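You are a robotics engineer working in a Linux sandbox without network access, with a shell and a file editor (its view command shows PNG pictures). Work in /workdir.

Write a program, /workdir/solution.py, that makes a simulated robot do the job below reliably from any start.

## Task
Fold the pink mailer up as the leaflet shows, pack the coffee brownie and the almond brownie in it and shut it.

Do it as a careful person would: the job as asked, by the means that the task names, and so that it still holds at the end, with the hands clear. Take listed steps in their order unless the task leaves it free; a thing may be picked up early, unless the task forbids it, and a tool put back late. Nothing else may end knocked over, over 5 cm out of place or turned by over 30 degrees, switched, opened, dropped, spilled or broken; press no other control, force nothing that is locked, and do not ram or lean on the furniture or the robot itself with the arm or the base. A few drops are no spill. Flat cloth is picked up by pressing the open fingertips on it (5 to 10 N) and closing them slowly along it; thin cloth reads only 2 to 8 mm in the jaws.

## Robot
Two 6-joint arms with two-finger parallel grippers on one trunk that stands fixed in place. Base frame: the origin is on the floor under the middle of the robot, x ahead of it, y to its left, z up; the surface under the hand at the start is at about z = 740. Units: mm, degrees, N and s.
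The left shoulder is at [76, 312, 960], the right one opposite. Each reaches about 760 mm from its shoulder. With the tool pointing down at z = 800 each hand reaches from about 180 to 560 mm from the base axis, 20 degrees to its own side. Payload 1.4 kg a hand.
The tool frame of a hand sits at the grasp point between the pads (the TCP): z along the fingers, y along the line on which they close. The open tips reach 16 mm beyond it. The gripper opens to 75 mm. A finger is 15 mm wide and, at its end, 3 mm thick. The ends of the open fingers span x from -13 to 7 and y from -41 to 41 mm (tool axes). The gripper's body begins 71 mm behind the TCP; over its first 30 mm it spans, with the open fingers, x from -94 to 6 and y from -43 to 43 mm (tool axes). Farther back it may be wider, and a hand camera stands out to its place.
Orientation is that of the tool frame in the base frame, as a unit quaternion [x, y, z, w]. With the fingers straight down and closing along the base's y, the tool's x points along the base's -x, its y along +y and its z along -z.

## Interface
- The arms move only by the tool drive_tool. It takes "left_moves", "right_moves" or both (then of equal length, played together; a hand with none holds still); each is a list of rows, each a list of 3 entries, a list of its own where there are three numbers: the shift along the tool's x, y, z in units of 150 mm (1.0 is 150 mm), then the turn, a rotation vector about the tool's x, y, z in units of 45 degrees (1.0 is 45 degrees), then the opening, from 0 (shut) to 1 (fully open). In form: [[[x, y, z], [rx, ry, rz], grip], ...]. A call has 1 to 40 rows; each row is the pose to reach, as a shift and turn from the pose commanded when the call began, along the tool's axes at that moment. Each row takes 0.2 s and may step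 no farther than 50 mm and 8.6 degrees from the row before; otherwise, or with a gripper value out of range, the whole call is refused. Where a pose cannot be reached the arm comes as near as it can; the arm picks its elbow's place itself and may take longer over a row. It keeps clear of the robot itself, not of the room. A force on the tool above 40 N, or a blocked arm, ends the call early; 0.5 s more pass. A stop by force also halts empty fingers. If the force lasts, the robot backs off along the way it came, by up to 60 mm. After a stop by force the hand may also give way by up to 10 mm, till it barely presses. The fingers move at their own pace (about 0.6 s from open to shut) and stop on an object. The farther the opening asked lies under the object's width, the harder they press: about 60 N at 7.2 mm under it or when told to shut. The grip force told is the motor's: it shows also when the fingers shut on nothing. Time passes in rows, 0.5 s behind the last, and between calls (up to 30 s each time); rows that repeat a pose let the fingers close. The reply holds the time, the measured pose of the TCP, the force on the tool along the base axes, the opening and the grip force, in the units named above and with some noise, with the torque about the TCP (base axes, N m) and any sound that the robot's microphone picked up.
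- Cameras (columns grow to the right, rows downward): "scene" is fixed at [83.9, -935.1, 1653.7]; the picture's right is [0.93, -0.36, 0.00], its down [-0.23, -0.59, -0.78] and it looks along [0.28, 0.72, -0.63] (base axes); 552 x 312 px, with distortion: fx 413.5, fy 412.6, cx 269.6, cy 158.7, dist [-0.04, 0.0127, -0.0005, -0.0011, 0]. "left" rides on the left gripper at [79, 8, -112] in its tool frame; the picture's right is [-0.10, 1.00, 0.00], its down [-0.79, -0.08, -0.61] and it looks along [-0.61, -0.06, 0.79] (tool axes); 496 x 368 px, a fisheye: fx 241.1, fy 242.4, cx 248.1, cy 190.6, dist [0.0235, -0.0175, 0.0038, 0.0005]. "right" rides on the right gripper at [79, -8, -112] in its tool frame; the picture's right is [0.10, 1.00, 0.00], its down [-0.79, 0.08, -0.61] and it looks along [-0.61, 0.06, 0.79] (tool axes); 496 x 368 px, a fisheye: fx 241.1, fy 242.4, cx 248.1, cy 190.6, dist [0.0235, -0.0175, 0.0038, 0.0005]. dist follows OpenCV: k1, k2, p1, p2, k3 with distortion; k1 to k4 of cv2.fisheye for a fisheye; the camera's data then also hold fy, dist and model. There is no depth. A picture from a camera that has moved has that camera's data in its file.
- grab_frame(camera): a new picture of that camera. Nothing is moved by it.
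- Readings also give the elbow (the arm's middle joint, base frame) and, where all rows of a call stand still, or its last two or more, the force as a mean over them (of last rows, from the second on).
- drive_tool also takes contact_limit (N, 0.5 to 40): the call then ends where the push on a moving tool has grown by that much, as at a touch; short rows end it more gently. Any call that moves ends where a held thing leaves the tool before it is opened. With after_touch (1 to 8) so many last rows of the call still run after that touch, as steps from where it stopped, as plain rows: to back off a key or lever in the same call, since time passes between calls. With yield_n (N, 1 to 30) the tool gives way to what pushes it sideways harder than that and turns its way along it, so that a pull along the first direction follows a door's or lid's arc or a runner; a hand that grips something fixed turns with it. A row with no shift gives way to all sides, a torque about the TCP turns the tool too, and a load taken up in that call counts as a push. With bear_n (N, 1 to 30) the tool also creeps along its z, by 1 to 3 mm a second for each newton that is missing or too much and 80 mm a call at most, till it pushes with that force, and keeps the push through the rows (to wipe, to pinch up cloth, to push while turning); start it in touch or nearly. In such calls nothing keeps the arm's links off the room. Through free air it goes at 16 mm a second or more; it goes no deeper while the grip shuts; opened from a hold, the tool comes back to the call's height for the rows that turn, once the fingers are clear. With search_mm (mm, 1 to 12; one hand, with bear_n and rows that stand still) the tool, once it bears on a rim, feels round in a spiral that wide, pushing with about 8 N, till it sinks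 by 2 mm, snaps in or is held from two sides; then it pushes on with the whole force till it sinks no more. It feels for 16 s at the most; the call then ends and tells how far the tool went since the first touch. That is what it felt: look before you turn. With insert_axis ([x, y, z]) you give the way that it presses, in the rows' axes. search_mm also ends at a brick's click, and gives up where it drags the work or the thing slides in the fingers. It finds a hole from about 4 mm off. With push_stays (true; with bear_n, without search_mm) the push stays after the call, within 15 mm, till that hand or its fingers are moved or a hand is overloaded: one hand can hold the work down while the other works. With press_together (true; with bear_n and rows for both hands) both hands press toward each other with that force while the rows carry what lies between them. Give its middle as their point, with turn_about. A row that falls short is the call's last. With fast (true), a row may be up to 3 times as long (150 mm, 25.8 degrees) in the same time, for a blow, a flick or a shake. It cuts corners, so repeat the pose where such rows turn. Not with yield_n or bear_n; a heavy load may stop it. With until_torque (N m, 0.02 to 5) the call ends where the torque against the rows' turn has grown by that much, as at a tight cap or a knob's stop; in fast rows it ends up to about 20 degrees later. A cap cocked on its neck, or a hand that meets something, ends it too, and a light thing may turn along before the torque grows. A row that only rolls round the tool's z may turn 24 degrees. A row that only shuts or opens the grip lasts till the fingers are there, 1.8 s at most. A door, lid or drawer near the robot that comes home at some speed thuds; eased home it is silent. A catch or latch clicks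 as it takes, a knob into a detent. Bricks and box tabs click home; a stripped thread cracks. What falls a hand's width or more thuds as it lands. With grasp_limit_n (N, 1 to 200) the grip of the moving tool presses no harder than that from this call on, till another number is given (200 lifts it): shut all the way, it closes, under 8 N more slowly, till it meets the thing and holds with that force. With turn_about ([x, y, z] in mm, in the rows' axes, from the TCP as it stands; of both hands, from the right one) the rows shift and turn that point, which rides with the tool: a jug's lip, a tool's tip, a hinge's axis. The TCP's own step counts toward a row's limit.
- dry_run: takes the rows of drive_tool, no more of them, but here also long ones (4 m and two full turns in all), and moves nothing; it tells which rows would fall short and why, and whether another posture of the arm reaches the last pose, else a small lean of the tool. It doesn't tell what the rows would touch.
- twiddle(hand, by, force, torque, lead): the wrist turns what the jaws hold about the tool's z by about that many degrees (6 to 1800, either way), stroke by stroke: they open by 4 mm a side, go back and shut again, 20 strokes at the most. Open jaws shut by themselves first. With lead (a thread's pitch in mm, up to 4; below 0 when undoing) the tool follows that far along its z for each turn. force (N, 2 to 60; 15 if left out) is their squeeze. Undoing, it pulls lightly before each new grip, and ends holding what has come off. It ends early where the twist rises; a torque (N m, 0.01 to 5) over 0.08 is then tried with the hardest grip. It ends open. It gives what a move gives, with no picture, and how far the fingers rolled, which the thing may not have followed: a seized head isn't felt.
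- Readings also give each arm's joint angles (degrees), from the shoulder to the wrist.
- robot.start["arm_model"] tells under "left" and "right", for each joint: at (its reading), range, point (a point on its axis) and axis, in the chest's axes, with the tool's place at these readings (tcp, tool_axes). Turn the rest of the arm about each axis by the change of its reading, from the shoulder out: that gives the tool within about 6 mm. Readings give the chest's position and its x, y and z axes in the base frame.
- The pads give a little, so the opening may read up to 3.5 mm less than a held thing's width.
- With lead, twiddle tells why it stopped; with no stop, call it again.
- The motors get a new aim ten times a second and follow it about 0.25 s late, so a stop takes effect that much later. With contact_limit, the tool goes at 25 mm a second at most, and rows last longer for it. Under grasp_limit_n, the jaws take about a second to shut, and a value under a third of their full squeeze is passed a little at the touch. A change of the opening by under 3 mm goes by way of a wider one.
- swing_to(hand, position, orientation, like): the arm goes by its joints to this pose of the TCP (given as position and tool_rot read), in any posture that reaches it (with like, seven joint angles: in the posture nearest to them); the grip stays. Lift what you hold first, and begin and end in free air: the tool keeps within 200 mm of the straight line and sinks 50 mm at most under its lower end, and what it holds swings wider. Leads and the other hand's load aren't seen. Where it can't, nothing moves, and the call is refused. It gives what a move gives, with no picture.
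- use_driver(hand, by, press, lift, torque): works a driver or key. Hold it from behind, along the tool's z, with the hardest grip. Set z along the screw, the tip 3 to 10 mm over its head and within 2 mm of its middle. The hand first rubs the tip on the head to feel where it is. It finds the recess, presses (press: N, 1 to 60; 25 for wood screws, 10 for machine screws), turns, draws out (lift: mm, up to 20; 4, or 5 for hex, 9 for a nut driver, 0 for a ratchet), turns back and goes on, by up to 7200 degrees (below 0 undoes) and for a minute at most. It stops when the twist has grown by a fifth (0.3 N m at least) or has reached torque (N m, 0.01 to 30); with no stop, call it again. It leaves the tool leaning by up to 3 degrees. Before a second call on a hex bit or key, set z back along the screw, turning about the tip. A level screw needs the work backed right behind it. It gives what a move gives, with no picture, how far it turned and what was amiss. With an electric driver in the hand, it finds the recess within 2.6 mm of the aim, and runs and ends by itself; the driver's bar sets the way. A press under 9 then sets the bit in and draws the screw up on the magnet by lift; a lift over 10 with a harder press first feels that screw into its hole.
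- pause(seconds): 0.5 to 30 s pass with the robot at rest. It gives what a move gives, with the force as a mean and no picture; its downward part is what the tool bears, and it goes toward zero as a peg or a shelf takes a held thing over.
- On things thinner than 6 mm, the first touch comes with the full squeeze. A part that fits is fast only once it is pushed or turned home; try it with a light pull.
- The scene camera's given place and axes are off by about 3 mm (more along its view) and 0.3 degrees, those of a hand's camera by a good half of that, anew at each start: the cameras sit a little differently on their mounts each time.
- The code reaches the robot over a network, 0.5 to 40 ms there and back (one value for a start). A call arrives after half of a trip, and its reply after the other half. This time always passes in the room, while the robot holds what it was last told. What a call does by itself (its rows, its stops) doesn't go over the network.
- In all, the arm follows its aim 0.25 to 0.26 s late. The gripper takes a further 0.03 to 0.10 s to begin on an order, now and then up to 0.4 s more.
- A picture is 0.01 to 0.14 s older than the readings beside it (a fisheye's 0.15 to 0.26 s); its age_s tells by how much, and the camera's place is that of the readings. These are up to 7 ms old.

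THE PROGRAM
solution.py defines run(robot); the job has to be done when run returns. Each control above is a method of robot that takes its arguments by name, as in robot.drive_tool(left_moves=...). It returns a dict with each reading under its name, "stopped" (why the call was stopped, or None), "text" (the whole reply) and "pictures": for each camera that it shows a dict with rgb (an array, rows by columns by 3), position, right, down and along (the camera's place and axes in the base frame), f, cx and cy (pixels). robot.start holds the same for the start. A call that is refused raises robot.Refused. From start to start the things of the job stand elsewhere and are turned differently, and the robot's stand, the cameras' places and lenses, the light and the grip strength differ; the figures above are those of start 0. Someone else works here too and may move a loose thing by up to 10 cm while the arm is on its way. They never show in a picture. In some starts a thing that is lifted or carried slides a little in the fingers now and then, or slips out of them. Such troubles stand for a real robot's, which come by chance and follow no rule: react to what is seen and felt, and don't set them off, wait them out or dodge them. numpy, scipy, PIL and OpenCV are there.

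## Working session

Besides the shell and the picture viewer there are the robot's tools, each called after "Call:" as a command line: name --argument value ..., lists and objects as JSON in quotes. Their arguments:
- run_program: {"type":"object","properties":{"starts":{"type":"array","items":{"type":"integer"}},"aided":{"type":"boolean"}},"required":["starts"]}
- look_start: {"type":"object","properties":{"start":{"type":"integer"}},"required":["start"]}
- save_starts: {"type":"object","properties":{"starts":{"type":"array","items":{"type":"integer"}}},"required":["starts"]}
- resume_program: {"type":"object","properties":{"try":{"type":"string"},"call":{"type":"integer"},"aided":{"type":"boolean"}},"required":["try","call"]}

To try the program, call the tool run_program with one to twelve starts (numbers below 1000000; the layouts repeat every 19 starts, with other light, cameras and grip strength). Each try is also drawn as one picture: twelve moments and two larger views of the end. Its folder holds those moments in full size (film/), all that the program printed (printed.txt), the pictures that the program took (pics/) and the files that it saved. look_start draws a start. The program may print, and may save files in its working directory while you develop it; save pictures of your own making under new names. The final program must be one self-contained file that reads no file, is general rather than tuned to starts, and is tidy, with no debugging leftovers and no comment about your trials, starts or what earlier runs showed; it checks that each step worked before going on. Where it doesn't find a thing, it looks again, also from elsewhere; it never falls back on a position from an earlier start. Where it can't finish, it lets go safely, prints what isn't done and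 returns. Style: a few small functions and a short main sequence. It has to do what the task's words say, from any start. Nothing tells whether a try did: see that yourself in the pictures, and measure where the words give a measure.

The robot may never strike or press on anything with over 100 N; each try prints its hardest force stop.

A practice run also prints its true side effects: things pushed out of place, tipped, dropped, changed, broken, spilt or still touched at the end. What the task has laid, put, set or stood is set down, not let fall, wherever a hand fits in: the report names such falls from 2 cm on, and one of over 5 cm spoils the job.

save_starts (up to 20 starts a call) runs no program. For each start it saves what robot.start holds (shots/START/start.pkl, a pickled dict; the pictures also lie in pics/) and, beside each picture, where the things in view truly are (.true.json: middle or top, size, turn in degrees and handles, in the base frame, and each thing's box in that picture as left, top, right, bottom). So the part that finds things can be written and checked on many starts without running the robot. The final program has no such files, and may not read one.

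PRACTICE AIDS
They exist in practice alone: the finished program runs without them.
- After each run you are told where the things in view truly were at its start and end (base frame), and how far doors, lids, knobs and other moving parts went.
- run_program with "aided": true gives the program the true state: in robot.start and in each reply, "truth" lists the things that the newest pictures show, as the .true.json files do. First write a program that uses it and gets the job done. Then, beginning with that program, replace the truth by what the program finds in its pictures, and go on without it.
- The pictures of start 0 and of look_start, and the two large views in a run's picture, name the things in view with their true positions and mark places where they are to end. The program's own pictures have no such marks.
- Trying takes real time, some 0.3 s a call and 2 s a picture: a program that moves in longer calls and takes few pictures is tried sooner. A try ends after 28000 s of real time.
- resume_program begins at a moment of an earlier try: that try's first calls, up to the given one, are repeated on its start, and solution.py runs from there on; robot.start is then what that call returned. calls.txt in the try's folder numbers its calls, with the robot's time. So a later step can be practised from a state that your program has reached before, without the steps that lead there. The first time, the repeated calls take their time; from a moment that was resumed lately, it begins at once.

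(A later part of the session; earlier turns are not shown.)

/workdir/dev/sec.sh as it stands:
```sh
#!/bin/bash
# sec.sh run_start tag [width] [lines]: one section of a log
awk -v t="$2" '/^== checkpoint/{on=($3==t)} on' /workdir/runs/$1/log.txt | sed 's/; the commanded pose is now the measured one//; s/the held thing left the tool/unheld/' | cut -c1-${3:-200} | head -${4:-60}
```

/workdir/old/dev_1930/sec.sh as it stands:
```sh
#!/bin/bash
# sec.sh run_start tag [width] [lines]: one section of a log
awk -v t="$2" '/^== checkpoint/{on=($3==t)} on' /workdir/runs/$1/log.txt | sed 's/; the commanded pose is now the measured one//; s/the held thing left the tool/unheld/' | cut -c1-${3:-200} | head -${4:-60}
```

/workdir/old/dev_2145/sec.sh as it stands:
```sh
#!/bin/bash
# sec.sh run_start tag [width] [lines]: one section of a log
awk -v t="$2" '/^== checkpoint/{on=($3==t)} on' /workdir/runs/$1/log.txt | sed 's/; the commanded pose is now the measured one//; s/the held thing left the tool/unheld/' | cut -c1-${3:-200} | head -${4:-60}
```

```bash
cd /workdir/dev; cat t24.py t23.py | head -70; cat sim.py
```

```text
"""saves states at 'unpropped'; then tries variants of tuck_in from them"""
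from loc import *
import t23,pickle,os,re
def make(a):
    seed,err=a; sim,G,hands=world(seed,(460,0,-92),t23.OPEN,1.0,t23.PRE)
    G['begin_lid'](hands,err); G['fold_wings'](hands); G['fold_tuck'](hands,hands.right)
    state={k:v for k,v in vars(hands).items() if k not in('robot','left','right','both','reply')}
    pickle.dump((sim.save(),state,[vars(a) for a in hands.both]),open(f'/tmp/lid_{seed}.pkl','wb')); return summary(sim)
def restore(seed,code,quiet=True):
    b,state,arms=pickle.load(open(f'/tmp/lid_{seed}.pkl','rb')); sim=Sim.load(b); G=program(); exec(code,G); G,hands=setup(sim,G,quiet,park=False); limits(G,hands,sim)
    vars(hands).update(state)
    for a,v in zip(hands.both,arms): vars(a).update(v)
    sim.touch={}; sim.t0=sim.d.time; sim.b0=sim.box(); G['sim']=sim; return sim,G,hands
def brief(s): return re.sub(r'[LR]([FB]E|outer|rim|inner|wing)=\d+ |LOCK','',s)
def one(a):
    seed,shift,code=a; sim,G,hands=restore(seed,code); hands.box=hands.box@pose(shift)
    try: G['tuck_in'](hands,hands.right)
    except G['NotDone'] as e: sim.note='NOTDONE '+str(e)
    return f'{seed} {shift} '+getattr(sim,'note','')+brief(summary(sim))
def variants(code,cases):
    with mp.Pool(2) as p:
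        for l in p.imap(one,[(s,sh,code) for s,sh in cases]): print(l[:220],flush=True)
if __name__=='__main__':
    with mp.Pool(2) as p:
        for l in p.imap(make,[(0,[0,0,0]),(1,[0,0,5]),(2,[0,0,-5]),(3,[0,5,2])]): print(brief(l))
from loc import *
R={(n,k):90 for n in('outer','rim','inner','front ear','back ear') for k in(1,-1)}
OPEN={'front':89,'back':86,'lid':-10,**R}
PRE='''
def put():
    B=sim.box()
    for i,v in enumerate((-19,31)):
        a=sim.m.joint(f'b{i}').qposadr[0]; y=heading(B[:3,0]); sim.d.qpos[a:a+7]=[*(apply(B,[0,v,12])/1e3),cos(y/2),0,0,sin(y/2)]
    sim.run(0.2)
def begin_lid(hands,err):
    put(); hands.box=hands.box@pose(err)
    hands.play(*[Path(a,over_mailer(hands)).jaws(0).swing(SURVEY) for a in hands.both])
'''
STEP='''
def step(hands):
    begin_lid(hands,ERR); fold_wings(hands); tuck_in(hands,hands.right); sim.note='z%.0f '%PZ
_lift=lift_off
def lift_off(hands,arm,up=90):
    global PZ; PZ=apply(inv(hands.box)@arm.place,arm.point)[2]; return _lift(hands,arm,up)
'''
if __name__=='__main__':
    import sys
    for err in ([0,0,0],[0,-6,0],[0,6,0],[0,0,5],[0,0,-5]):
        print(err); trials(PRE+STEP+f'ERR={err}',(455,0,-92),OPEN,seeds=range(4),hide=())
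"""My own small physics model of the arms and the card, from measured values. Offers the robot's calls."""
import os,sys,pickle,copy
os.environ['MUJOCO_GL']='disable'
sys.path.insert(0,'/workdir/dev')
import mujoco
from util import *
K=load('p1_math','p2_arm','p3_cam','p4_model'); globals().update({k:K[k] for k in 'Arm pose inv apply turn turn_of PANELS folded X Y Z Rotation SHOULDER UPPER FORE CRANK WRIST WRIST_IN_TOOL FRICTION LOW HIGH sin cos unit heading nudge'.split()})
KP=np.array([80,80,80,10,10,10.]); KD=np.array([5,5,5,1.5,1.5,1.5])
NAME={'floor':'pink mailer','front':'front wall','back':'back wall','lid':'lid','tuck':'tuck flap'}
for s,w in((1,'right'),(-1,'left')):
    for k,n in{'front ear':'front ear','back ear':'back ear','wing':'lid wing','outer':'outer wall','rim':'wall top','inner':'inner wall'}.items(): NAME[k,s]=w+' '+n
def tag(n): return n if isinstance(n,str) else ('R' if n[1]>0 else 'L')+n[0].replace(' ','_')
CREASE=dict(front=4.5,back=4.5,lid=4.1,tuck=3.9,wing=2.65,outer=2.9,rim=2.9,inner=1.5); CREASE['front ear']=CREASE['back ear']=1.44
HINGES=[n for n in PANELS if n!='floor']
def f(v,k=1e-3): return ' '.join(f'{x*k:.6g}' for x in np.ravel(v))
def quat(R): return f(np.roll(Rotation.from_matrix(R).as_quat(),1),1)
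def xml(mu,mucard):
    meshes=[]
    def mesh(name,V): meshes.append(f'<mesh name="{name}" vertex="{f(V)}"/>'); return f'type="mesh" mesh="{name}"'
    def panel(n,origin):
        parent,point,axis,outline=PANELS[n]; o=np.array(outline,float); p=np.r_[point,0] if parent else np.zeros(3)
        if n[0]=='inner': o=o[abs(o[:,0])<231]; o[:,0]=np.clip(o[:,0],-229.3,229.3)
        if 'ear' in n[0]: o[:,1]=np.sign(o[:,1])*np.maximum(abs(o[:,1]),65.3)
        lo,hi=o.min(0),o.max(0)
        if n in('floor','front','back','lid') or n[0] in('outer','rim'): g=f'type="box" pos="{f(np.r_[(lo+hi)/2,0]-p)}" size="{f(np.r_[(hi-lo)/2,1.5])}"'
        else: g=mesh(tag(n),[np.r_[q,z]-p for q in o for z in(-1.5,1.5)])
        more=''
        def block(name,a,b,extra=''): a,b=np.array(a,float),np.array(b,float); return f'<geom name="{name}" class="card" type="box" pos="{f(np.r_[(a+b)/2,0]-p)}" size="{f(np.r_[abs(b-a)/2,1.5])}" {extra}/>'
        if n=='floor':
            g=f'type="box" size="{f([90,61.5,1.5])}"'
            more=''.join(block(f'floor{k}{i}',(k*u0,v0),(k*u1,v1)) for k in(1,-1) for i,(u0,u1,v0,v1) in enumerate([(95.2,98.3,-61.5,61.5),(90,95.2,-61.5,-46),(90,95.2,-20,20),(90,95.2,46,61.5)]))
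        if n[0]=='inner': more=''.join(block(f'{tag(n)}tab{k}',(n[1]*222,k*22),(n[1]*232.2,k*43)) for k in(1,-1))
        j=f'<joint name="{tag(n)}" axis="{f(axis,1)}" stiffness="{0.72*CREASE[n if isinstance(n,str) else n[0]]*180/np.pi/1000}" frictionloss="{0.72*CREASE[n if isinstance(n,str) else n[0]]*9/1000}" solreffriction="0.004 1" solimpfriction="0.999 0.9999 0.001" damping="0.004" armature="2e-5" range="-178 178" limited="true"/>' if parent else '<joint type="free" name="floor"/>'
        return f'<body name="{tag(n)}" pos="{f(p-origin)}">{j}<geom name="{tag(n)}" class="card" {g}/>'+more+''.join(panel(c,p) for c in PANELS if PANELS[c][0]==n)+'</body>'
    def ring(z,s):
        lo=np.interp(-z,[-16,0,20,38,71],[-8,-18,-35,-53,-90]); t=np.interp(-z,[-16,0,20,40,60,71],[3,5,11.5,21,32,32])
        return [(x,s*y,z) for x in(4,lo) for y in(0,t)]
    def arm(a,s):
        J=lambda i,ax: f'<joint name="{a}{i}" axis="{ax}" damping="{KD[i]}" armature="{0.04 if i<3 else 0.005}" frictionloss="{np.radians(FRICTION[i])*KP[i]}" solreffriction="0.004 1" solimpfriction="0.999 0.9999 0.001"/>'
        fingers=''.join(f'<body name="{a}f{k}" gravcomp="1"><joint name="{a}f{k}" type="slide" axis="0 {k} 0" armature="0.6" damping="120" range="0 0.0375" limited="true"/>'+''.join(f'<geom name="{a}_finger{"+" if k>0 else "-"}{i}" class="hand" mass="0.02" {mesh(f"{a}f{k}{i}",ring(z0,k)+ring(z1,k))}/>' for i,(z0,z1) in enumerate([(16,0),(0,-20),(-20,-38),(-38,-71)]))+'</body>' for k in(1,-1))
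        Rt=np.diag([-1.,1,-1]); e=FORE*np.array([-sin(CRANK),0,cos(CRANK)])
        return f'''<body name="{a}0" pos="{f([60,-300*s,960])}" gravcomp="1">{J(0,f"0 0 {s}")}<geom class="ghost" size="0.03" mass="0.5"/>
<body pos="{f([SHOULDER,0,0])}" gravcomp="1">{J(1,"0 1 0")}<geom name="{a}_upper" class="hand" type="capsule" size="0.034" fromto="0 0 0.02 0 0 {UPPER/1000}" mass="1.2"/>
<body pos="{f([0,0,UPPER])}" gravcomp="1">{J(2,"0 1 0")}<geom name="{a}_fore" class="hand" type="capsule" size="0.03" fromto="-0.06 0 0 {f(e)}" mass="1"/>
<body pos="{f(e)}" gravcomp="1">{J(3,"0 1 0")}<geom name="{a}_wrist" class="hand" type="capsule" size="0.034" fromto="{f([0,0,WRIST])} {f([-70,0,WRIST])}" mass="0.4"/>
<body pos="{f([0,0,WRIST])}" quat="{quat(turn(Y*180)@turn(X*90*s))}" gravcomp="1">{J(4,f"{-s} 0 0")}<geom class="ghost" size="0.03" mass="0.3"/>
<body gravcomp="1">{J(5,f"0 0 {-s}")}<geom class="ghost" size="0.03" mass="0.1"/>
<body name="{a}tool" pos="{f(-Rt@WRIST_IN_TOOL)}" quat="{quat(Rt)}" gravcomp="1">
<geom name="{a}_body" class="hand" type="box" pos="-0.044 0 -0.086" size="0.05 0.043 0.015" mass="0.3"/>
<geom name="{a}_motor" class="hand" type="cylinder" pos="-0.044 0 -0.135" size="0.031 0.035" mass="0.3"/>
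<geom name="{a}_cam" class="hand" type="box" pos="0.08 0 -0.118" size="0.016 0.018 0.016" mass="0.03"/>
<geom name="{a}_bracket" class="hand" type="box" pos="0.03 0 -0.121" size="0.04 0.01 0.006" mass="0.01"/>{fingers}</body></body></body></body></body></body></body>'''
    world=panel('floor',np.zeros(3))+arm('l',-1)+arm('r',1)+''.join(f'<body name="b{i}" pos="0.4 {y} 0.75"><joint type="free" name="b{i}"/><geom name="brownie{i}" class="card" type="box" size="0.0525 0.02 0.01" mass="0.08" friction="0.5"/></body>' for i,y in enumerate((.6,-.6)))
    act=''.join(f'<position joint="{a}{i}" kp="{KP[i]}"/>' for a in'lr' for i in range(6))+''.join(f'<position joint="{a}f1" kp="33000" forcerange="-120 120" forcelimited="true"/>' for a in'lr')
    eq=''.join(f'<joint joint1="{a}f1" joint2="{a}f-1" solref="0.004 1" solimp="0.99 0.999 0.001"/>' for a in'lr')
    ex=''
    return f'''<mujoco><compiler angle="degree"/><option timestep="0.002" integrator="implicitfast" cone="elliptic" impratio="5" iterations="40" tolerance="1e-7" noslip_iterations="2"/>
<default><geom solref="0.004 1" solimp="0.99 0.999 0.0005"/>
<default class="card"><geom density="165" friction="{mucard}" contype="1" conaffinity="15"/></default>
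<default class="hand"><geom friction="{mu}" contype="2" conaffinity="9"/></default><default class="ghost"><geom contype="0" conaffinity="0" group="3"/></default></default>
<asset>{"".join(meshes)}</asset><worldbody><geom name="table" type="plane" size="2 2 1" pos="0 0 0.74" friction="0.35" contype="8" conaffinity="3"/>
<geom name="trunk" type="box" pos="0.01 0 0.82" size="0.15 0.445 0.035" contype="8" conaffinity="3"/>{world}</worldbody><contact>{ex}</contact><equality>{eq}</equality><actuator>{act}</actuator></mujoco>'''.replace('name="l_','contype="4" conaffinity="11" name="l_')
BASE=start(17)
class Sim:
    class Refused(Exception): pass
    def __init__(s,box=(410,0,-90),angles={},seed=0,noise=0.0,mu=0.7,mucard=0.4,stiff=1.0):
        s.args=dict(seed=seed,noise=noise,mu=mu,mucard=mucard,stiff=stiff); s.m=m=mujoco.MjModel.from_xml_string(xml(mu,mucard)); s.d=d=mujoco.MjData(m); r=np.random.default_rng(seed)
        adr=lambda n: m.joint(n).qposadr[0]
        s.h=np.array([adr(tag(n)) for n in HINGES]); s.j={a:np.array([adr(f'{a[0]}{i}') for i in range(6)]) for a in('left','right')}; s.g={a:adr(a[0]+'f1') for a in s.j}
        for n in HINGES: m.joint(tag(n)).stiffness[0]*=stiff
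        s.off={a:r.normal(0,0.13*noise,6) for a in s.j}
        for a in s.j:
            for i in range(6): m.joint(f'{a[0]}{i}').frictionloss[0]*=1+0.2*noise*r.uniform(-1,1)
        st=dict(BASE); st['chest position']=[0,0,960]; st['chest axes']=np.eye(3).tolist()
        s.kin={a:Arm(st,a) for a in s.j}; s.target={a:s.kin[a].angles.copy() for a in s.j}; s.command={a:s.kin[a].reading for a in s.j}; s.grip={a:1. for a in s.j}; s.jaw={a:1. for a in s.j}; s.limit={a:60 for a in s.j}
        for a in s.j: d.qpos[s.j[a]]=np.radians(s.target[a]+s.off[a]); d.qpos[s.g[a]]=d.qpos[adr(a[0]+'f-1')]=0.0375
        s.locked={1:False,-1:False}; s.set(box,angles); s.film=[]; s.touch={}; s.start=dict(st); s.run(0.3); s.start.update(s.reply()); s.start['truth']=s.truth()
    def set(s,box=None,angles=None):
        if box is not None: s.d.qpos[:7]=[box[0]/1e3,box[1]/1e3,.7415,cos(box[2]/2),0,0,sin(box[2]/2)]
        if angles is not None:
            a=np.array([angles.get(n,angles.get(n[0],0)) for n in HINGES],float); s.d.qpos[s.h]=np.radians(a); s.m.qpos_spring[s.h]=np.radians(np.maximum(0,a-8.5+8*np.cos(np.radians(a))*[n=='back' for n in HINGES])*(a>5))
            for n in('front','back'):
                if angles.get(n,0)>48: s.m.qpos_spring[s.h[HINGES.index(n)]]=np.radians(65+2*(n=='back'))
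            for k in(1,-1):
                if all(angles.get((n,k),angles.get(n,0))>75 for n in('outer','rim','inner')): s.lock(k)
        s.d.qvel[:]=0; mujoco.mj_forward(s.m,s.d)
    def lock(s,k):
        s.locked[k]=True
        for n in('outer','rim','inner'): j=s.m.joint(tag((n,k))); j.stiffness[0]=5; s.m.qpos_spring[j.qposadr[0]]=np.radians(dict(outer=90,rim=80,inner=100)[n]); j.damping[0]=0.03
    def angles(s): return dict(zip(HINGES,np.degrees(s.d.qpos[s.h])))
    def box(s): return pose(s.d.qpos[:3]*1e3,s.d.xmat[s.m.body('floor').id].reshape(3,3))
    def save(s): return pickle.dumps(dict(args=s.args,qpos=s.d.qpos,spring=s.m.qpos_spring,time=s.d.time,**{k:getattr(s,k) for k in'target command grip jaw limit locked'.split()}))
    @staticmethod
    def load(b,**args):
        c=pickle.loads(b); s=Sim(**{**c.pop('args'),**args}); s.d.qpos[:]=c.pop('qpos'); s.m.qpos_spring[:]=c.pop('spring'); s.d.time=c.pop('time'); s.d.qvel[:]=0; vars(s).update(c)
        for k in(1,-1):
            if s.locked[k]: s.lock(k)
        mujoco.mj_forward(s.m,s.d); s.start.update(s.reply()); return s
    def contacts(s):
        out={}; F=np.zeros(6); total={'l':np.zeros(3),'r':np.zeros(3)}; B=inv(s.box())
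        for i,c in enumerate(s.d.contact):
            a,b=s.m.geom(c.geom1).name,s.m.geom(c.geom2).name; mujoco.mj_contactForce(s.m,s.d,i,F); w=c.frame.reshape(3,3).T@F[:3]
            for n,k in((a,-1),(b,1)):
                if n[1]=='_': total[n[0]]+=k*w
            a,b=[('floor' if x.startswith('floor') else x) for x in(a,b)]
            if F[0]>0.01 and('table' not in(a,b) or '_' in(a[1],b[1])):
                key=tuple(sorted((a,b),key=lambda n:(n[1]!='_',n))); e=out.setdefault(key,[0,np.zeros(3)]); e[0]+=F[0]; e[1]+=F[0]*apply(B,c.pos*1e3)
        return {k:(v[0],v[1]/v[0]) for k,v in out.items()},total
    def said(s,least=0.15): return ' '.join(f"{a}>{b}:{F:.1f}@{p[0]:.0f},{p[1]:.0f},{p[2]:.0f}" for(a,b),(F,p) in s.contacts()[0].items() if F>least)
    def run(s,seconds,goal=None,watch=None):
        n=int(round(seconds/0.02)); first=dict(s.target); m,d=s.m,s.d; free=np.array([not(h[0] in('outer','rim','inner') and s.locked[h[1]]) for h in HINGES])
        for i in range(1,n+1):
            for k,a in enumerate(s.j):
                if goal and a in goal: s.target[a]=first[a]+(goal[a]-first[a])*i/n
                d.ctrl[6*k:6*k+6]=np.radians(s.target[a]+s.off[a]); s.jaw[a]+=np.clip(s.grip[a]-s.jaw[a],-.033,.033); d.ctrl[12+k]=s.jaw[a]*0.0375-(0.002 if s.jaw[a]<=0 else 0); m.actuator_forcerange[12+k]=[-2*s.limit[a],120]
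            mujoco.mj_step(m,d,10)
            t=np.degrees(d.qpos[s.h]); r=np.degrees(m.qpos_spring[s.h]); r2=np.maximum(r,np.where(t>27,.575*(t-27),t-27)); r2=np.minimum(r2,np.where(t>-27,t+27,.575*(t+27))); m.qpos_spring[s.h[free]]=np.radians(r2[free])
            if i%5==0:
                A=s.angles()
                for k in(1,-1):
                    if not s.locked[k] and A['outer',k]>60:
                        p=apply(folded(('inner',k),A),[k*230.4,0,0])
                        if abs(p[0]*k-91.7)<2.2 and A['rim',k]>78: s.lock(k); free=np.array([not(h[0] in('outer','rim','inner') and s.locked[h[1]]) for h in HINGES]); s.sound='click'
                C,total=s.contacts()
                for key,(F,p) in C.items(): s.touch[key]=max(s.touch.get(key,0),F)
                if watch and max(np.linalg.norm(total[a[0]]) for a in watch)>40: return 'stopped: the force on the tool passed its limit at 40 N'
    def reply(s,stopped=None):
        r=dict(t=round(s.d.time,1),stopped=stopped,text='heard: click, click' if getattr(s,'sound',None) else ''); s.sound=None; total=s.contacts()[1]
        for k,a in enumerate(s.j):
            T=s.kin[a].forward(np.degrees(s.d.qpos[s.j[a]])-s.off[a]); r[a+'_position']=T[:3,3].tolist(); r[a+'_tool_rot']=Rotation.from_matrix(T[:3,:3]).as_quat().tolist()
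            r[a+'_finger_gap']=s.d.qpos[s.g[a]]*2e3; r[a+'_contact_force']=total[a[0]].tolist(); r[a+'_grasp_force']=max(0,-s.d.actuator_force[12+k]/2)
        return r
    def drive_tool(s,left_moves=None,right_moves=None,grasp_limit_n=None,**o):
        moves={a:v for a,v in(('left',left_moves),('right',right_moves)) if v}; first=dict(s.command); stopped=None; far=False
        for a in moves:
            if grasp_limit_n: s.limit[a]=min(60,grasp_limit_n)
        for i in range(len(next(iter(moves.values())))):
            goal={}
            for a in moves:
                p,w,s.grip[a]=moves[a][i]; s.command[a]=first[a]@pose(np.array(p)*150,turn(np.array(w)*45)); goal[a]=np.clip(s.kin[a].inverse(s.command[a]),LOW-3,HIGH+3)
            stopped=s.run(0.2,goal,moves)
            if s.every and i%s.every==0: s.snap()
            if stopped:
                for a in s.j: s.target[a]=np.degrees(s.d.qpos[s.j[a]])-s.off[a]; s.command[a]=s.kin[a].forward(s.target[a])
                break
        s.run(0.4); return s.reply(stopped)
    every=0
    def swing_to(s,hand,position,orientation):
        s.command[hand]=pose(position,Rotation.from_quat(orientation).as_matrix()); s.run(0.4,{hand:s.kin[hand].inverse(s.command[hand])}); return s.reply()
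    def pause(s,seconds): s.run(seconds); return s.reply()
    def truth(s):
        B=s.box(); A=s.angles(); out=[dict(name='pink mailer',centre=B[:3,3].round().tolist(),yaw=round(heading(B[:3,0]),1),tilt=round(np.degrees(np.arccos(min(1,B[2,2])))))]
        for n in HINGES:
            T=B@folded(n,A); o=np.array(PANELS[n][3]); out.append(dict(name='pink mailer '+NAME[n],now=A[n],centre=apply(T,np.r_[(o.min(0)+o.max(0))/2,0]).tolist(),pivot=apply(T,np.r_[PANELS[n][1],0]).tolist(),axis=(T[:3,:3]@PANELS[n][2]).tolist()))
        for i,n in enumerate(('coffee brownie','almond brownie')):
            b=s.d.body(f'b{i}'); out.append(dict(name=n,centre=(b.xpos*1e3).tolist(),yaw=heading(b.xmat.reshape(3,3)[:,0]),tilt=np.degrees(np.arccos(min(1,b.xmat[8])))))
        return out
    def grab_frame(s,camera): r=s.reply(); r['truth']=s.truth(); r['pictures']={camera:dict(rgb=np.zeros((2,2,3),np.uint8),f=1,cx=0,cy=0,right=X,down=Y,along=Z,position=[0,0,0])}; return r
    def snap(s,label=''): s.film.append((label,s.d.qpos.copy()))
    def render(s,qpos=None,eye=(500,-420,380),at=(0,0,45),size=(330,250),span=430,frame=None):
        d=mujoco.MjData(s.m); d.qpos[:]=s.d.qpos if qpos is None else qpos; mujoco.mj_kinematics(s.m,d)
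        B=frame if frame is not None else pose(d.qpos[:3]*1e3,turn(Z*heading(d.xmat[s.m.body('floor').id].reshape(3,3)[:,0]))); e,a=apply(B,eye),apply(B,at); z=unit(a-e); x=unit(np.cross(z,Z)); y=np.cross(z,x); w,h=size
        u,v=np.meshgrid(np.arange(w)-w/2,np.arange(h)-h/2); V=z*(np.linalg.norm(a-e)*w/span)+u[...,None]*x+v[...,None]*y; V=(V/np.linalg.norm(V,axis=2,keepdims=True)).reshape(-1,3)
        g=np.zeros(len(V),np.int32); D=np.zeros(len(V)); N=np.zeros(len(V)*3); groups=s.m.geom_group.copy()
        for i in range(s.m.ngeom):
            if s.m.geom(i).name.endswith(('trunk','upper','fore')): s.m.geom_group[i]=3
        mujoco.mj_multiRay(s.m,d,e/1e3,V.ravel(),np.array([1,1,1,0,0,0],np.uint8),1,-1,g,D,N,len(V),10); s.m.geom_group[:]=groups
        def colour(n): return (215,225,230) if n=='table' else (120,190,120) if n[:2]=='l_' else (220,150,100) if n[:2]=='r_' else (90,200,240) if 'ear' in n or 'wing' in n else (80,110,150) if 'brownie' in n else (230,150,230) if 'inner' in n or 'tuck' in n else (170,150,250)
        C=np.array([colour(s.m.geom(i).name+'  ') if s.m.geom(i).name!='table' else (215,225,230) for i in range(s.m.ngeom)]+[(255,255,255)],float)
        im=(C[g]*(0.6+0.4*abs(N.reshape(-1,3)@unit(B[:3,:3]@[.45,-.25,.85])))[:,None]).reshape(h,w,3); g=g.reshape(h,w); im[1:][g[1:]!=g[:-1]]*=.55; im[:,1:][g[:,1:]!=g[:,:-1]]*=.55
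        return im.astype(np.uint8)
    def sheet(s,frames=None,cols=4,out='/workdir/v/m.png',**view):
        ims=[]
        for label,q in frames or s.film: im=s.render(q,**view); cv2.putText(im,label[:40],(3,13),0,0.45,(0,0,0),1); ims.append(im)
        mont(ims,1,cols,out)
```

```bash
cd /workdir/dev; ./sec.sh 053_start19 pack_both 300 40; echo; ./sec.sh 053_start24 raise_sides 300 90
```

```text
== checkpoint pack_both call 390 t=863.7
#395 almond true (384,-442,750,0,0) err [ 1.9 -1.2  0. ] mark 0.41
#399 almond true (384,-442,750,0,0) err [-0.1 -2.2  0. ] mark 0.38
#401 gripped:  | r tip(432,-71,9) off(0,0,0) F(0,0,0) g40
#402 lifted: Lbe=90 Lo=90 Lr=91 Li=89 box=439,-12,-88,0 | r tip(433,-68,27) off(1,4,3) F(0,0,-1) g40
#409 down:  | r tip(3,28,14) off(3,-3,0) F(-1,1,-3) g40
#415 fit 0.98 0.1s true(443,-12,-89) err(-1.4,2.6,-0.1) Rfe=90 Ro=90 Rr=90 Ri=89 Lfe=90 Lbe=90 Lo=90 Lr=91 Li=89
#419 almond true (472,-12,753,90,0) err [-0.6  0.6  0. ] mark 0.43
#424 coffee true (420,454,750,155,0) err [0.1 2.2 1. ] mark 0.64
#430 coffee true (420,454,750,155,0) err [ 0.1  1.2 -0.5] mark 0.53
#435 gripped:  | l tip(-464,-9,3) off(2,-3,-7) F(0,-1,4) g40
#436 lifted: alm=472,-12,752,90 | l tip(-467,-1,20) off(-1,6,-5) F(0,-1,5) g40
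#443 down:  | l tip(-2,-24,6) off(-2,-6,-8) F(0,0,0) g40
#449 fit 0.97 0.1s true(443,-12,-89) err(0.1,2.5,-0.1) Lid=-1[-4] Rfe=90 Rbe=90 Ro=90 Rr=90 Ri=89 Lfe=90 Lo=90 Lr=91
#453 coffee true (419,-7,753,92,0) not found mark 0.09
#457 coffee true (419,-7,753,92,0) not found mark 0.08
#460 coffee true (419,-7,753,92,0) not found mark 0.1
#463 coffee true (419,-7,753,92,0) not found mark 0.07
#466 coffee true (419,-7,753,92,0) not found mark 0.06
#469 coffee true (419,-7,753,92,0) err [ 95.1 -12.8  82. ] mark 0.25
#475 coffee true (428,14,776,101,17) not found mark 0.11
#480 fit 0.97 0.1s true(444,11,-80) err(-1.0,0.2,0.5) Rfe=90 Ro=90 Rr=90 Lfe=90 Lbe=90 Lo=90 Lr=91 Li=89
#484 coffee true (422,13,753,101,0) not found mark 0.14
#488 coffee true (422,13,753,101,0) not found mark 0.08
#491 coffee true (422,13,753,101,0) not found mark 0.09
#494 coffee true (422,13,753,101,0) not found mark 0.07
#497 coffee true (422,13,753,101,0) not found mark 0.07
#500 coffee true (422,13,753,101,0) not found mark 0.08
#503 coffee true (422,13,753,101,0) not found mark 0.05
#507 coffee true (422,13,753,101,0) not found mark 0.06
#510 coffee true (422,13,753,101,0) not found mark 0.07
#513 coffee true (422,13,753,101,0) not found mark 0.1
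FAILED NotDone('the coffee brownie was not found') @ find:1261<pack:1354<pack_both:1613<steps:1782
wall 1767 sim 1081.5

== checkpoint raise_sides call 551 t=1121.5
#554 landed: Rfe=85 Rbe=83 | l tip(-99,89,58) off(-3,3,-5) F(0,-2,-4) g62 | r tip(95,-80,68) off(-2,1,4) F(-1,1,-8) g0
#555 squared:  | l tip(-103,28,58) off(-7,1,2) F(4,0,-14) g61 | r tip(98,-23,59) off(2,6,2) F(-1,1,-11) g0
#557 pressed:  | l tip(-104,1,55) off(-8,5,-2) F(3,-1,-20) g48 | r tip(168,-32,107) off(1,-2,2) F(-2,1,-2) g0
#558 lid leant:  | r tip(53,82,153) off(-2,-6,-4) F(0,3,0) g0
#561 back ear top:  | r tip(60,59,54) off(-2,14,16) F(-1,1,-1) g0
#562 back ear free:  | r tip(177,34,69) off(1,2,2) F(-1,0,-1) g0
#566 half rolled:  | l tip(-100,2,54) off(-4,6,-2) F(1,-2,-19) g48 | r tip(91,29,69) off(-4,6,16) F(-2,1,-3) g51
#567 rolled:  | r tip(68,70,82) off(-22,46,56) F(-2,-2,-10) g17
  #569 STOPPED stopped in row 8 (right hand): the arm was blocked (hand on something outside); the commanded pose is now the  @ press_rim:3<lock_side:5<close_side:16
#577 fit 0.94 0.7s true(418,32,-99) err(0.3,1.6,-0.4) Rfe=84 Rbe=83 Ro=51 Rr=3[14] Ri=32[14] Lfe=25[87] Lbe=80[87] Li=18[14]
#583 slid 1/9:  | l tip(-118,-11,3) off(-6,0,1) F(4,0,-6) g0 | r tip(134,10,1) off(-5,-20,-1) F(2,5,-6) g0
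#584 slid 5/9:  | l tip(-91,-8,4) off(5,3,1) F(3,0,-5) g0 | r tip(148,37,1) off(-5,-15,-2) F(3,7,-6) g0
#585 slid 9/9:  | r tip(154,48,1) off(1,-4,-2) F(3,7,-5) g0
#586 slid 13/9:  | r tip(156,53,1) off(3,1,-2) F(3,6,-4) g0
#587 slid 17/9:  | l tip(-91,-7,3) off(5,3,0) F(0,-1,-4) g0
#588 slid 21/9: 
#589 slid 25/9: 
#595 fit 0.98 0.7s true(467,122,-100) err(-0.2,-1.2,0.3) F=52[59] B=47 Rfe=84 Rbe=82 Rr=1[16] Ri=27[14] Lfe=25[87] Lbe=80[87]
#599 slid 1/19:  | l tip(-104,-19,3) off(-5,0,1) F(3,0,-6) g0 | r tip(153,6,2) off(-3,-8,2) F(2,2,-7) g0
#600 slid 5/19:  | l tip(-68,-26,3) off(2,-1,0) F(3,0,-5) g0 | r tip(181,13,3) off(-1,-4,0) F(3,2,-5) g1
#601 slid 9/19:  | l tip(-40,-31,3) off(2,1,0) F(2,0,-5) g0 | r tip(208,19,3) off(-2,0,0) F(3,2,-5) g1
#602 slid 13/19:  | l tip(-10,-38,3) off(2,1,0) F(2,0,-5) g0 | r tip(236,24,3) off(0,2,0) F(3,2,-5) g1
#603 slid 17/19:  | l tip(4,-42,3) off(2,0,0) F(2,-1,-5) g0 | r tip(249,25,3) off(-1,1,0) F(3,2,-5) g1
#609 fit 0.98 0.5s true(443,21,-93) err(-0.0,0.7,0.4) Rfe=84 Rbe=82[87] Ro=11 Rr=1[7] Ri=27[14] Lfe=25[87] Lbe=80[87] Li=18
#612 slid 1/6:  | l tip(-117,-10,3) off(-6,4,1) F(3,-2,-6) g0 | r tip(141,-2,2) off(-4,-2,2) F(3,0,-6) g1
#613 slid 5/6:  | l tip(-108,-16,3) off(-1,0,0) F(3,-2,-5) g0 | r tip(147,-3,3) off(-2,-3,0) F(3,1,-5) g1
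#614 slid 9/6: 
#615 slid 13/6: 
#621 fit 0.98 0.4s true(434,7,-92) err(0.5,-0.1,-0.3) Rfe=84 Rbe=82[87] Ro=11 Rr=1[7] Ri=27[12] Lfe=25[87] Lbe=80[88] Li=18
#625 landed: Ro=11 Ri=27 Lfe=25 box=434,13,-92,0 | l tip(-100,87,59) off(-5,1,-6) F(0,-1,-4) g62 | r tip(97,-77,68) off(1,-7,0) F(-2,3,-9) g0
#626 squared:  | l tip(-105,30,59) off(-9,3,3) F(4,-1,-14) g62 | r tip(96,-34,61) off(0,-5,3) F(-2,4,-15) g1
#628 pressed:  | l tip(-105,4,55) off(-9,8,-1) F(3,-1,-20) g48 | r tip(168,-39,100) off(2,-9,-6) F(-1,2,0) g1
#629 lid leant:  | r tip(51,80,151) off(-4,-7,-5) F(0,2,0) g1
#635 back ear top:  | r tip(61,56,50) off(-2,10,9) F(1,-1,2) g1
#636 back ear free:  | r tip(178,32,65) off(2,0,-2) F(0,0,0) g1
#645 half rolled:  | l tip(-103,4,55) off(-7,8,-2) F(2,-2,-19) g48 | r tip(92,19,65) off(-2,-4,10) F(-7,6,-6) g50
#646 rolled:  | r tip(65,61,82) off(-25,37,56) F(-3,4,-15) g17
  #648 STOPPED stopped in row 8 (right hand): the arm was blocked (hand on something outside); the commanded pose is now the  @ press_rim:3<lock_side:5<close_side:16
#656 fit 0.97 1.0s true(430,33,-94) err(1.7,-0.7,0.5) Rfe=84 Rbe=83[87] Ro=50[54] Rr=5[10] Ri=32[18] Lfe=23[87] Lbe=80[87] Li=18
#661 slid 1/7:  | l tip(-113,-3,3) off(-6,2,1) F(3,0,-5) g0 | r tip(138,2,1) off(-10,-13,-2) F(4,3,-5) g0
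#662 slid 5/7:  | l tip(-96,-3,3) off(1,1,0) F(3,0,-5) g0 | r tip(150,7,1) off(-8,-12,-2) F(5,4,-5) g0
#663 slid 9/7:  | r tip(158,11,1) off(0,-9,-2) F(5,5,-5) g0
#664 slid 13/7: 
#665 slid 17/7:  | r tip(160,13,1) off(2,-7,-2) F(5,6,-5) g0
#666 slid 21/7: 
#667 slid 25/7:  | l tip(-94,-2,3) off(3,2,0) F(1,-1,-5) g0 | r tip(162,14,1) off(4,-5,-2) F(4,7,-5) g0
#673 fit 0.98 0.6s true(444,73,-95) err(0.0,-1.6,0.1) F=51[88] Lid=-0[7] Rfe=84 Rbe=82[90] Ro=32 Rr=5[36] Ri=48[26] Lfe=23[87] Lbe=80[89]
#679 slid 1/12:  | l tip(-103,-12,3) off(-2,-1,1) F(3,0,-6) g0 | r tip(150,2,3) off(-6,-7,2) F(3,2,-6) g0
#680 slid 5/12:  | l tip(-64,-18,3) off(10,-4,0) F(1,0,-5) g0 | r tip(180,8,3) off(-1,-5,0) F(3,2,-6) g0
#681 slid 9/12:  | l tip(-54,-17,3) off(-1,0,-1) F(1,0,-5) g0 | r tip(196,13,3) off(-4,-3,0) F(4,3,-5) g0
#682 slid 13/12:  | r tip(198,14,3) off(-2,-2,0) F(4,3,-5) g0
#683 slid 17/12:  | r tip(200,14,3) off(-1,-2,0) F(4,3,-5) g0
#689 fit 0.97 0.5s true(439,24,-92) err(0.7,-0.5,0.2) Rfe=84 Rbe=82[90] Ro=12[16] Rr=4[22] Ri=47[22] Lfe=23[87] Lbe=80[89] Li=18[15]
#692 slid 1/6:  | l tip(-119,-6,3) off(-9,2,0) F(4,-1,-6) g0 | r tip(141,-2,2) off(-5,-5,2) F(3,1,-6) g0
#693 slid 5/6:  | l tip(-109,-8,3) off(-4,1,0) F(4,-1,-5) g0 | r tip(149,-1,3) off(-2,-6,0) F(3,2,-6) g0
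#694 slid 9/6:  | l tip(-106,-9,3) off(-2,0,0) F(5,-1,-5) g0
#695 slid 13/6:  | r tip(151,0,3) off(0,-4,0) F(3,3,-6) g0
#696 slid 17/6:  | l tip(-104,-9,3) off(1,0,0) F(4,-1,-5) g0 | r tip(153,1,3) off(2,-3,0) F(3,3,-6) g0
#697 slid 21/6: 
#698 slid 25/6:  | l tip(-102,-10,3) off(3,-1,0) F(4,-1,-5) g0
#704 fit 0.97 0.5s true(435,5,-92) err(1.7,0.6,0.3) Rfe=84 Rbe=82[90] Ro=11[8] Rr=4[22] Ri=47[22] Lfe=23[89] Lbe=80[88] Li=18[15]
#710 landed: Rr=4 Ri=47 Lfe=23 box=434,11,-92,0 | l tip(-98,84,60) off(-3,1,-4) F(0,-1,-4) g62 | r tip(96,-79,68) off(0,-10,-1) F(-2,3,-9) g0
#711 squared:  | l tip(-104,27,58) off(-8,0,2) F(4,0,-14) g62 | r tip(94,-33,60) off(-1,-4,3) F(-1,3,-14) g0
#713 pressed:  | l tip(-106,-6,56) off(-10,-2,0) F(4,1,-23) g48 | r tip(167,-38,101) off(1,-8,-5) F(0,1,1) g0
#714 lid leant:  | r tip(49,70,143) off(-6,-17,-14) F(0,5,0) g0
#720 back ear top:  | r tip(59,56,56) off(-5,9,16) F(-2,4,-3) g0
#721 back ear free:  | r tip(176,28,61) off(0,-4,-5) F(1,0,1) g0
#730 half rolled:  | l tip(-106,7,55) off(-10,11,-1) F(3,-2,-20) g48 | r tip(96,7,45) off(0,-18,-10) F(-8,9,-5) g51
  #731 t=1471.0 ['the left forearm leant on something, up to 9 N'] @ roll_side:21<close_side:12<raise_side:6
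#731 backed off:  | l tip(-105,2,53) off(-9,6,-3) F(3,-1,-20) g48 | r tip(258,18,74) off(0,-5,-3) F(-1,1,0) g0
  #732 t=1476.6 ['the left forearm leant on something, up to 9 N'] @ lean_lid:6<close_side:13<raise_side:6
#732 lid leant:  | r tip(54,77,146) off(-1,-10,-10) F(-1,3,0) g0
  #733 t=1478.7 ['the left forearm leant on something, up to 7 N'] @ lean_lid:8<close_side:13<raise_side:6
  #734 t=1482.0 ['the left forearm leant on something, up to 8 N'] @ roll_side:13<close_side:14<raise_side:6
  #735 t=1482.9 ['the left forearm leant on something, up to 7 N'] @ roll_side:13<close_side:14<raise_side:6
  #736 t=1483.8 ['the left forearm leant on something, up to 7 N'] @ roll_side:13<close_side:14<raise_side:6
  #737 t=1484.7 ['the left forearm leant on something, up to 7 N'] @ roll_side:13<close_side:14<raise_side:6
  #738 t=1486.7 ['the left forearm leant on something, up to 7 N'] @ roll_side:14<close_side:14<raise_side:6
  #739 t=1487.5 ['the left forearm leant on something, up to 7 N'] @ roll_side:14<close_side:14<raise_side:6
  #740 t=1488.5 ['the left forearm leant on something, up to 7 N'] @ roll_side:14<close_side:14<raise_side:6
  #741 t=1489.4 ['the left forearm leant on something, up to 7 N'] @ roll_side:14<close_side:14<raise_side:6
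  #742 STOPPED stopped in row 4 (right hand): the force on the tool passed its limit at 40 N (the readings are from after the @ roll_side:18<close_side:14<raise_side:6
  #742 t=1490.7 ['the left forearm leant on something, up to 7 N'] @ roll_side:18<close_side:14<raise_side:6
#750 fit 0.96 0.9s true(453,27,-89) err(0.3,-0.3,-0.1) Rfe=84 Rbe=74[86] Ro=7[12] Rr=5[23] Ri=62[22] Lfe=26[92] Lbe=80[88] Li=18
#755 slid 1/6:  | l tip(-109,-11,3) off(-2,1,1) F(2,-1,-6) g0 | r tip(155,-23,3) off(7,-4,2) F(1,0,-7) g0
#756 slid 5/6:  | l tip(-103,-15,3) off(-2,0,0) F(3,-1,-5) g0 | r tip(160,-24,3) off(5,-3,0) F(0,0,-6) g0
#757 slid 9/6: 
#758 slid 13/6: 
#759 slid 17/6:  | r tip(159,-24,4) off(4,-2,1) F(-2,1,-6) g0
```

```bash
cd /workdir/dev; cat p8_pack.py; sed -n '/^def find_brownie/,/^def fit_mailer/p' p5_see.py
```

```text
# ---------------------------------------------------------------- the brownies

LEAN = 12


def viewing(arm, p):
    """A pose from which the hand's camera looks down on a point of the table."""
    target = apply(inv(ROBOT), [p[0], p[1], TABLE]) * [arm.side, 1, 1]
    out = target - [300, 60, 0]
    eye = target + unit(out) * (np.clip(np.linalg.norm(out) - 110, 170, 320) - np.linalg.norm(out)) + Z * 340
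    R = turn(np.cross(Z, unit(out)) * 13) @ facing(target - eye, -out)
    return pose(eye - R @ [80, 0, -134], R)


def find(hands, name):
    """Looks for a brownie where it was last seen, then all over the table."""
    last, side = hands.brownies[name], -1 if name == "almond" else 1
    places = [] if last is None else [last[:2, 3]]
    for place in places + [(x, y * side) for y in (350, 20, -350) for x in (480, 300, 620)]:
        arm = hands.nearest(place)
        if hands.other(arm).place[1, 3] * arm.side < 280:
            park(hands, hands.other(arm))
        hands.play(Path(arm).swing(viewing(arm, place)).jaws(0, 3))
        hands.brownies[name] = find_brownie(hands.look(arm), name, place, 260, hands.far)
        if hands.brownies[name] is not None:
            return hands.brownies[name]
    raise NotDone(f"the {name} brownie was not found")


def grasps(arm, brownie, leans):
    """The best way to take a brownie across its width with one of these leans: its frame and the lean. None if out of reach."""
    def mark(frame, lean):
        path = Path(arm, frame, PAD)
        tools = [path.frame @ T @ path.tool for T in (leaning([0, 0, 9], lean), above(lean))]
        trunk = min(max(x - 210, z - 905) for T in tools for x, _, z in apply(T, [(80, 0, -118), (-80, 0, -85), (-44, 0, -170)]))
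        return min(*map(arm.room, tools), trunk, 12) - abs(lean) / 8

    best = max(((brownie @ pose(R=turn(Z * flip)), lean) for flip in (0, 180) for lean in leans), key=lambda way: mark(*way))
    return best if mark(*best) > -abs(best[1]) / 8 else None


def above(lean):
    return leaning([0, 0, 34], lean) @ pose(-Z * 55)


def pick(hands, arm, name, leans):
    """Takes a brownie, after a last look from close above, and lifts it a little. Gives the hand's lean, or None."""
    for _ in range(3):
        brownie = hands.brownies[name]
        way = grasps(arm, brownie, leans)
        if way is None:
            return None
        hands.place(Path(arm, way[0], PAD).jaws(75).swing(above(way[1])).wait(1), within=3)
        found = find_brownie(hands.look(arm), name, brownie[:, 3], 130, hands.far)
        if found is None:
            return None
        hands.brownies[name] = found
        if np.linalg.norm(apart(brownie, found)[:2]) < 15 and abs(found[:, 0] @ brownie[:, 0]) > cos(12):
            break
    else:
        return None
    frame, lean = found @ pose(R=turn(Z * 180 * (found[:, 0] @ way[0][:, 0] < 0))), way[1]
    hands.place(Path(arm, frame, PAD).to(leaning([0, 0, 30], lean), pace=15), within=2.5)
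    hands.play(Path(arm, frame, PAD).to(leaning([0, 0, 9], lean), pace=5).wait(1).jaws(0, 9), grasp_limit_n=20)
    report(hands, 'gripped')
    hands.play(Path(arm, frame, PAD).by(Z * 16, pace=8, push=Z * 1.2).wait(1))
    report(hands, 'lifted', 'scene')
    if 34 < arm.gap < 46:
        return lean
    withdraw(hands)
    return None


def set_down(hands, arm, frame, down):
    hands.play(Path(arm, frame, PAD).to(down, push=-Z * 2, pace=4).wait(2))
    report(hands, 'down', 'scene')
    hands.play(Path(arm, frame, PAD).jaws(46, 4).to(push=[0, 0, 0]).to(down @ pose(-Z * 25), pace=8).to(down @ pose(-Z * 95), pace=18))


def rake(hands, arm, name):
    """Hooks a fingertip behind a brownie that is too far off to be taken, and draws it towards the shoulder."""
    brownie = hands.brownies[name]
    away = unit((brownie - arm.base)[:3, 3] * [1, 1, 0])
    behind = brownie[:3, 3] + away * (16 + 1 / (abs(away @ brownie[:3, :2]) / [52, 20]).max()) + Z * 7
    slide(hands, {arm: behind - np.arange(0, 140, 9)[:, None] * away}, 3)
    hands.brownies[name] = pose(-away * 120) @ brownie


def clear_away(hands, name, leans=(0, 15, -15, 30, -30, 45)):
    """Sees to it that a brownie lies out of the way of the folding, and within easy reach."""
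    for _ in range(6):
        brownie = find(hands, name)
        arm = hands.nearest(brownie[:, 3] - hands.box[:, 3])
        clear = max(400, 25 - (apply(hands.box, OUTLINE)[:, 1] * arm.side).min())
        if (apply(brownie, np.pad(WRAPPER, ((0, 0), (0, 1))))[:, 1] * -arm.side).min() > clear and grasps(arm, brownie, [LEAN]):
            return
        others = [T[:2, 3] for key, T in hands.brownies.items() if key != name and T is not None]
        goal = next(p for p in (np.array([x, -arm.side * (clear + 45)]) for x in (385, 520, 250)) if all(np.linalg.norm(p - q) > 120 for q in others))
        try:
            if grasps(arm, brownie, leans) is None:
                rake(hands, arm, name)
            elif (lean := pick(hands, arm, name, leans)) is not None:
                down = leaning([abs(goal[1]), goal[0], 8], lean, -90)
                hands.place(Path(arm, ROBOT, PAD).swing(pose(Z * 17) @ down), within=4)
                set_down(hands, arm, ROBOT, down)
                hands.brownies[name] = lying(*goal, 0)
        except Bumped:
            withdraw(hands)
    raise NotDone(f"the {name} brownie could not be moved out of the way")


def is_packed(hands, brownie):
    return (abs(apply(inv(hands.box) @ brownie, np.pad(WRAPPER, ((0, 0), (0, 1))))[:, :2]) < [84, 60]).all()


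def pack(hands, name, v, tilt):
    """Lays a brownie lengthwise in the box, so far behind its middle; the hand tilts away from the wall."""
    down = hinge([0, v, 14], X * -tilt) @ leaning([0, v, 14], LEAN)
    for _ in range(5):
        brownie = find(hands, name)
        if is_packed(hands, brownie):
            return
        arm = hands.nearest(brownie[:, 3] - hands.box[:, 3])
        try:
            if grasps(arm, brownie, [LEAN]) is None:
                clear_away(hands, name)
            elif pick(hands, arm, name, [LEAN]) is not None:
                hands.play(hands.path(arm, PAD).swing(pose([230, -20 - v, 14]) @ down).to(pose([175, -20 - v, 80]) @ down, pace=22))
                hands.place(hands.path(arm, PAD).to(pose([17, -9, 80]) @ down, pace=25), within=2.5)
                hands.play(hands.path(arm, PAD).to(pose([5, -8, 22]) @ down, pace=12).to(pose([2, -4, 8]) @ down, pace=5))
                set_down(hands, arm, hands.box, down)
                hands.brownies[name] = hands.box @ pose(Y * v)
        except Bumped:
            withdraw(hands)
        locate(hands)
    raise NotDone(f"the {name} brownie is not in the box")


def find_brownie(camera, name, near, reach, far):
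    """A brownie's pose within reach of a place: where its wrapper stands out on all four sides. None if nowhere."""
    if name == "almond":
        colour, strokes = np.clip(-0.4 * camera.yellow - 0.7 * camera.pink, -0.1, 0.4), 0 * camera.light
    else:
        colour, strokes = 0.6 * camera.light - camera.yellow - 3 * np.maximum(abs(camera.pink - 0.08) - 0.14, 0), dark_print(camera)
    bare = (camera.lit > 0.9) & (camera.yellow > -0.2) & (abs(camera.pink) < 0.15)

    def search(near, reach, step, yaws):
        def mean(image, outline, yaw):
            return cv2.filter2D(image, -1, stencil([outline], yaw, step))

        def rate(yaw):
            sides = [mean(around, side, yaw) for side in AROUND]
            lettered = np.min([mean(ink, part, yaw) for part in LETTERS], 0)
            return mean(inside, WRAPPER, yaw) - 0.7 * np.max(sides, 0) - 0.3 * np.mean(sides, 0) + 3 * lettered - unlikely

        xs, ys = (np.arange(middle - reach - 70, middle + reach + 71, step) for middle in near[:2])
        plan, ink, wood, card = (camera.plan(image, xs, ys, TABLE + 19) for image in (colour, strokes, bare, camera.card > 0.5))
        weighted, wood, card = (cv2.blur(image, (180 // step, 180 // step)) for image in (plan * wood, wood, card))
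        around = np.maximum(plan, weighted / (wood + 1e-3) - 0.08)
        inside = cv2.morphologyEx(plan, cv2.MORPH_CLOSE, np.ones((10 // step | 1,) * 2))
        unlikely = 2 * np.maximum(0.5 - wood - card, 0) + (xs > far - 45) + (np.hypot(xs - near[0], ys[:, None] - near[1]) > reach)
        return best_match(rate, xs, ys, yaws)

    _, found = search(near, reach, 3, np.arange(0, 180, 10))
    mark, found = search(found[:, 3], 9, 1, heading(found[:, 0]) + np.arange(-9, 10, 1.5))
    note('mark', round(float(mark), 2))
    return found if mark > (0.15 if camera.fisheye else 0.09) else None


def silhouette(camera, borders, contents):
    mask = np.zeros(camera.card.shape, np.uint8)
    pixels = np.int32(16 * camera.project(np.vstack(borders)))
    for part in np.split(pixels, np.cumsum([len(points) for points in borders[:-1]])):
        cv2.fillPoly(mask, [part], 1, cv2.LINE_8, 4)
    return cv2.fillConvexPoly(mask, cv2.convexHull(np.int32(camera.project(contents))), 0)


def climb(rate, x, moves, steps):
    """Goes uphill along these moves, in ever finer steps."""
    best = rate(x)
    for step in steps:
        before = None
        while best != before:
            before = best
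            for move in [sign * step * move for move in moves for sign in (1, -1)]:
                while (mark := rate(x + move)) > best:
                    best, x = mark, x + move
    return x


def fit_mailer(cameras, box, angles, unsure=(), locked=()):
```

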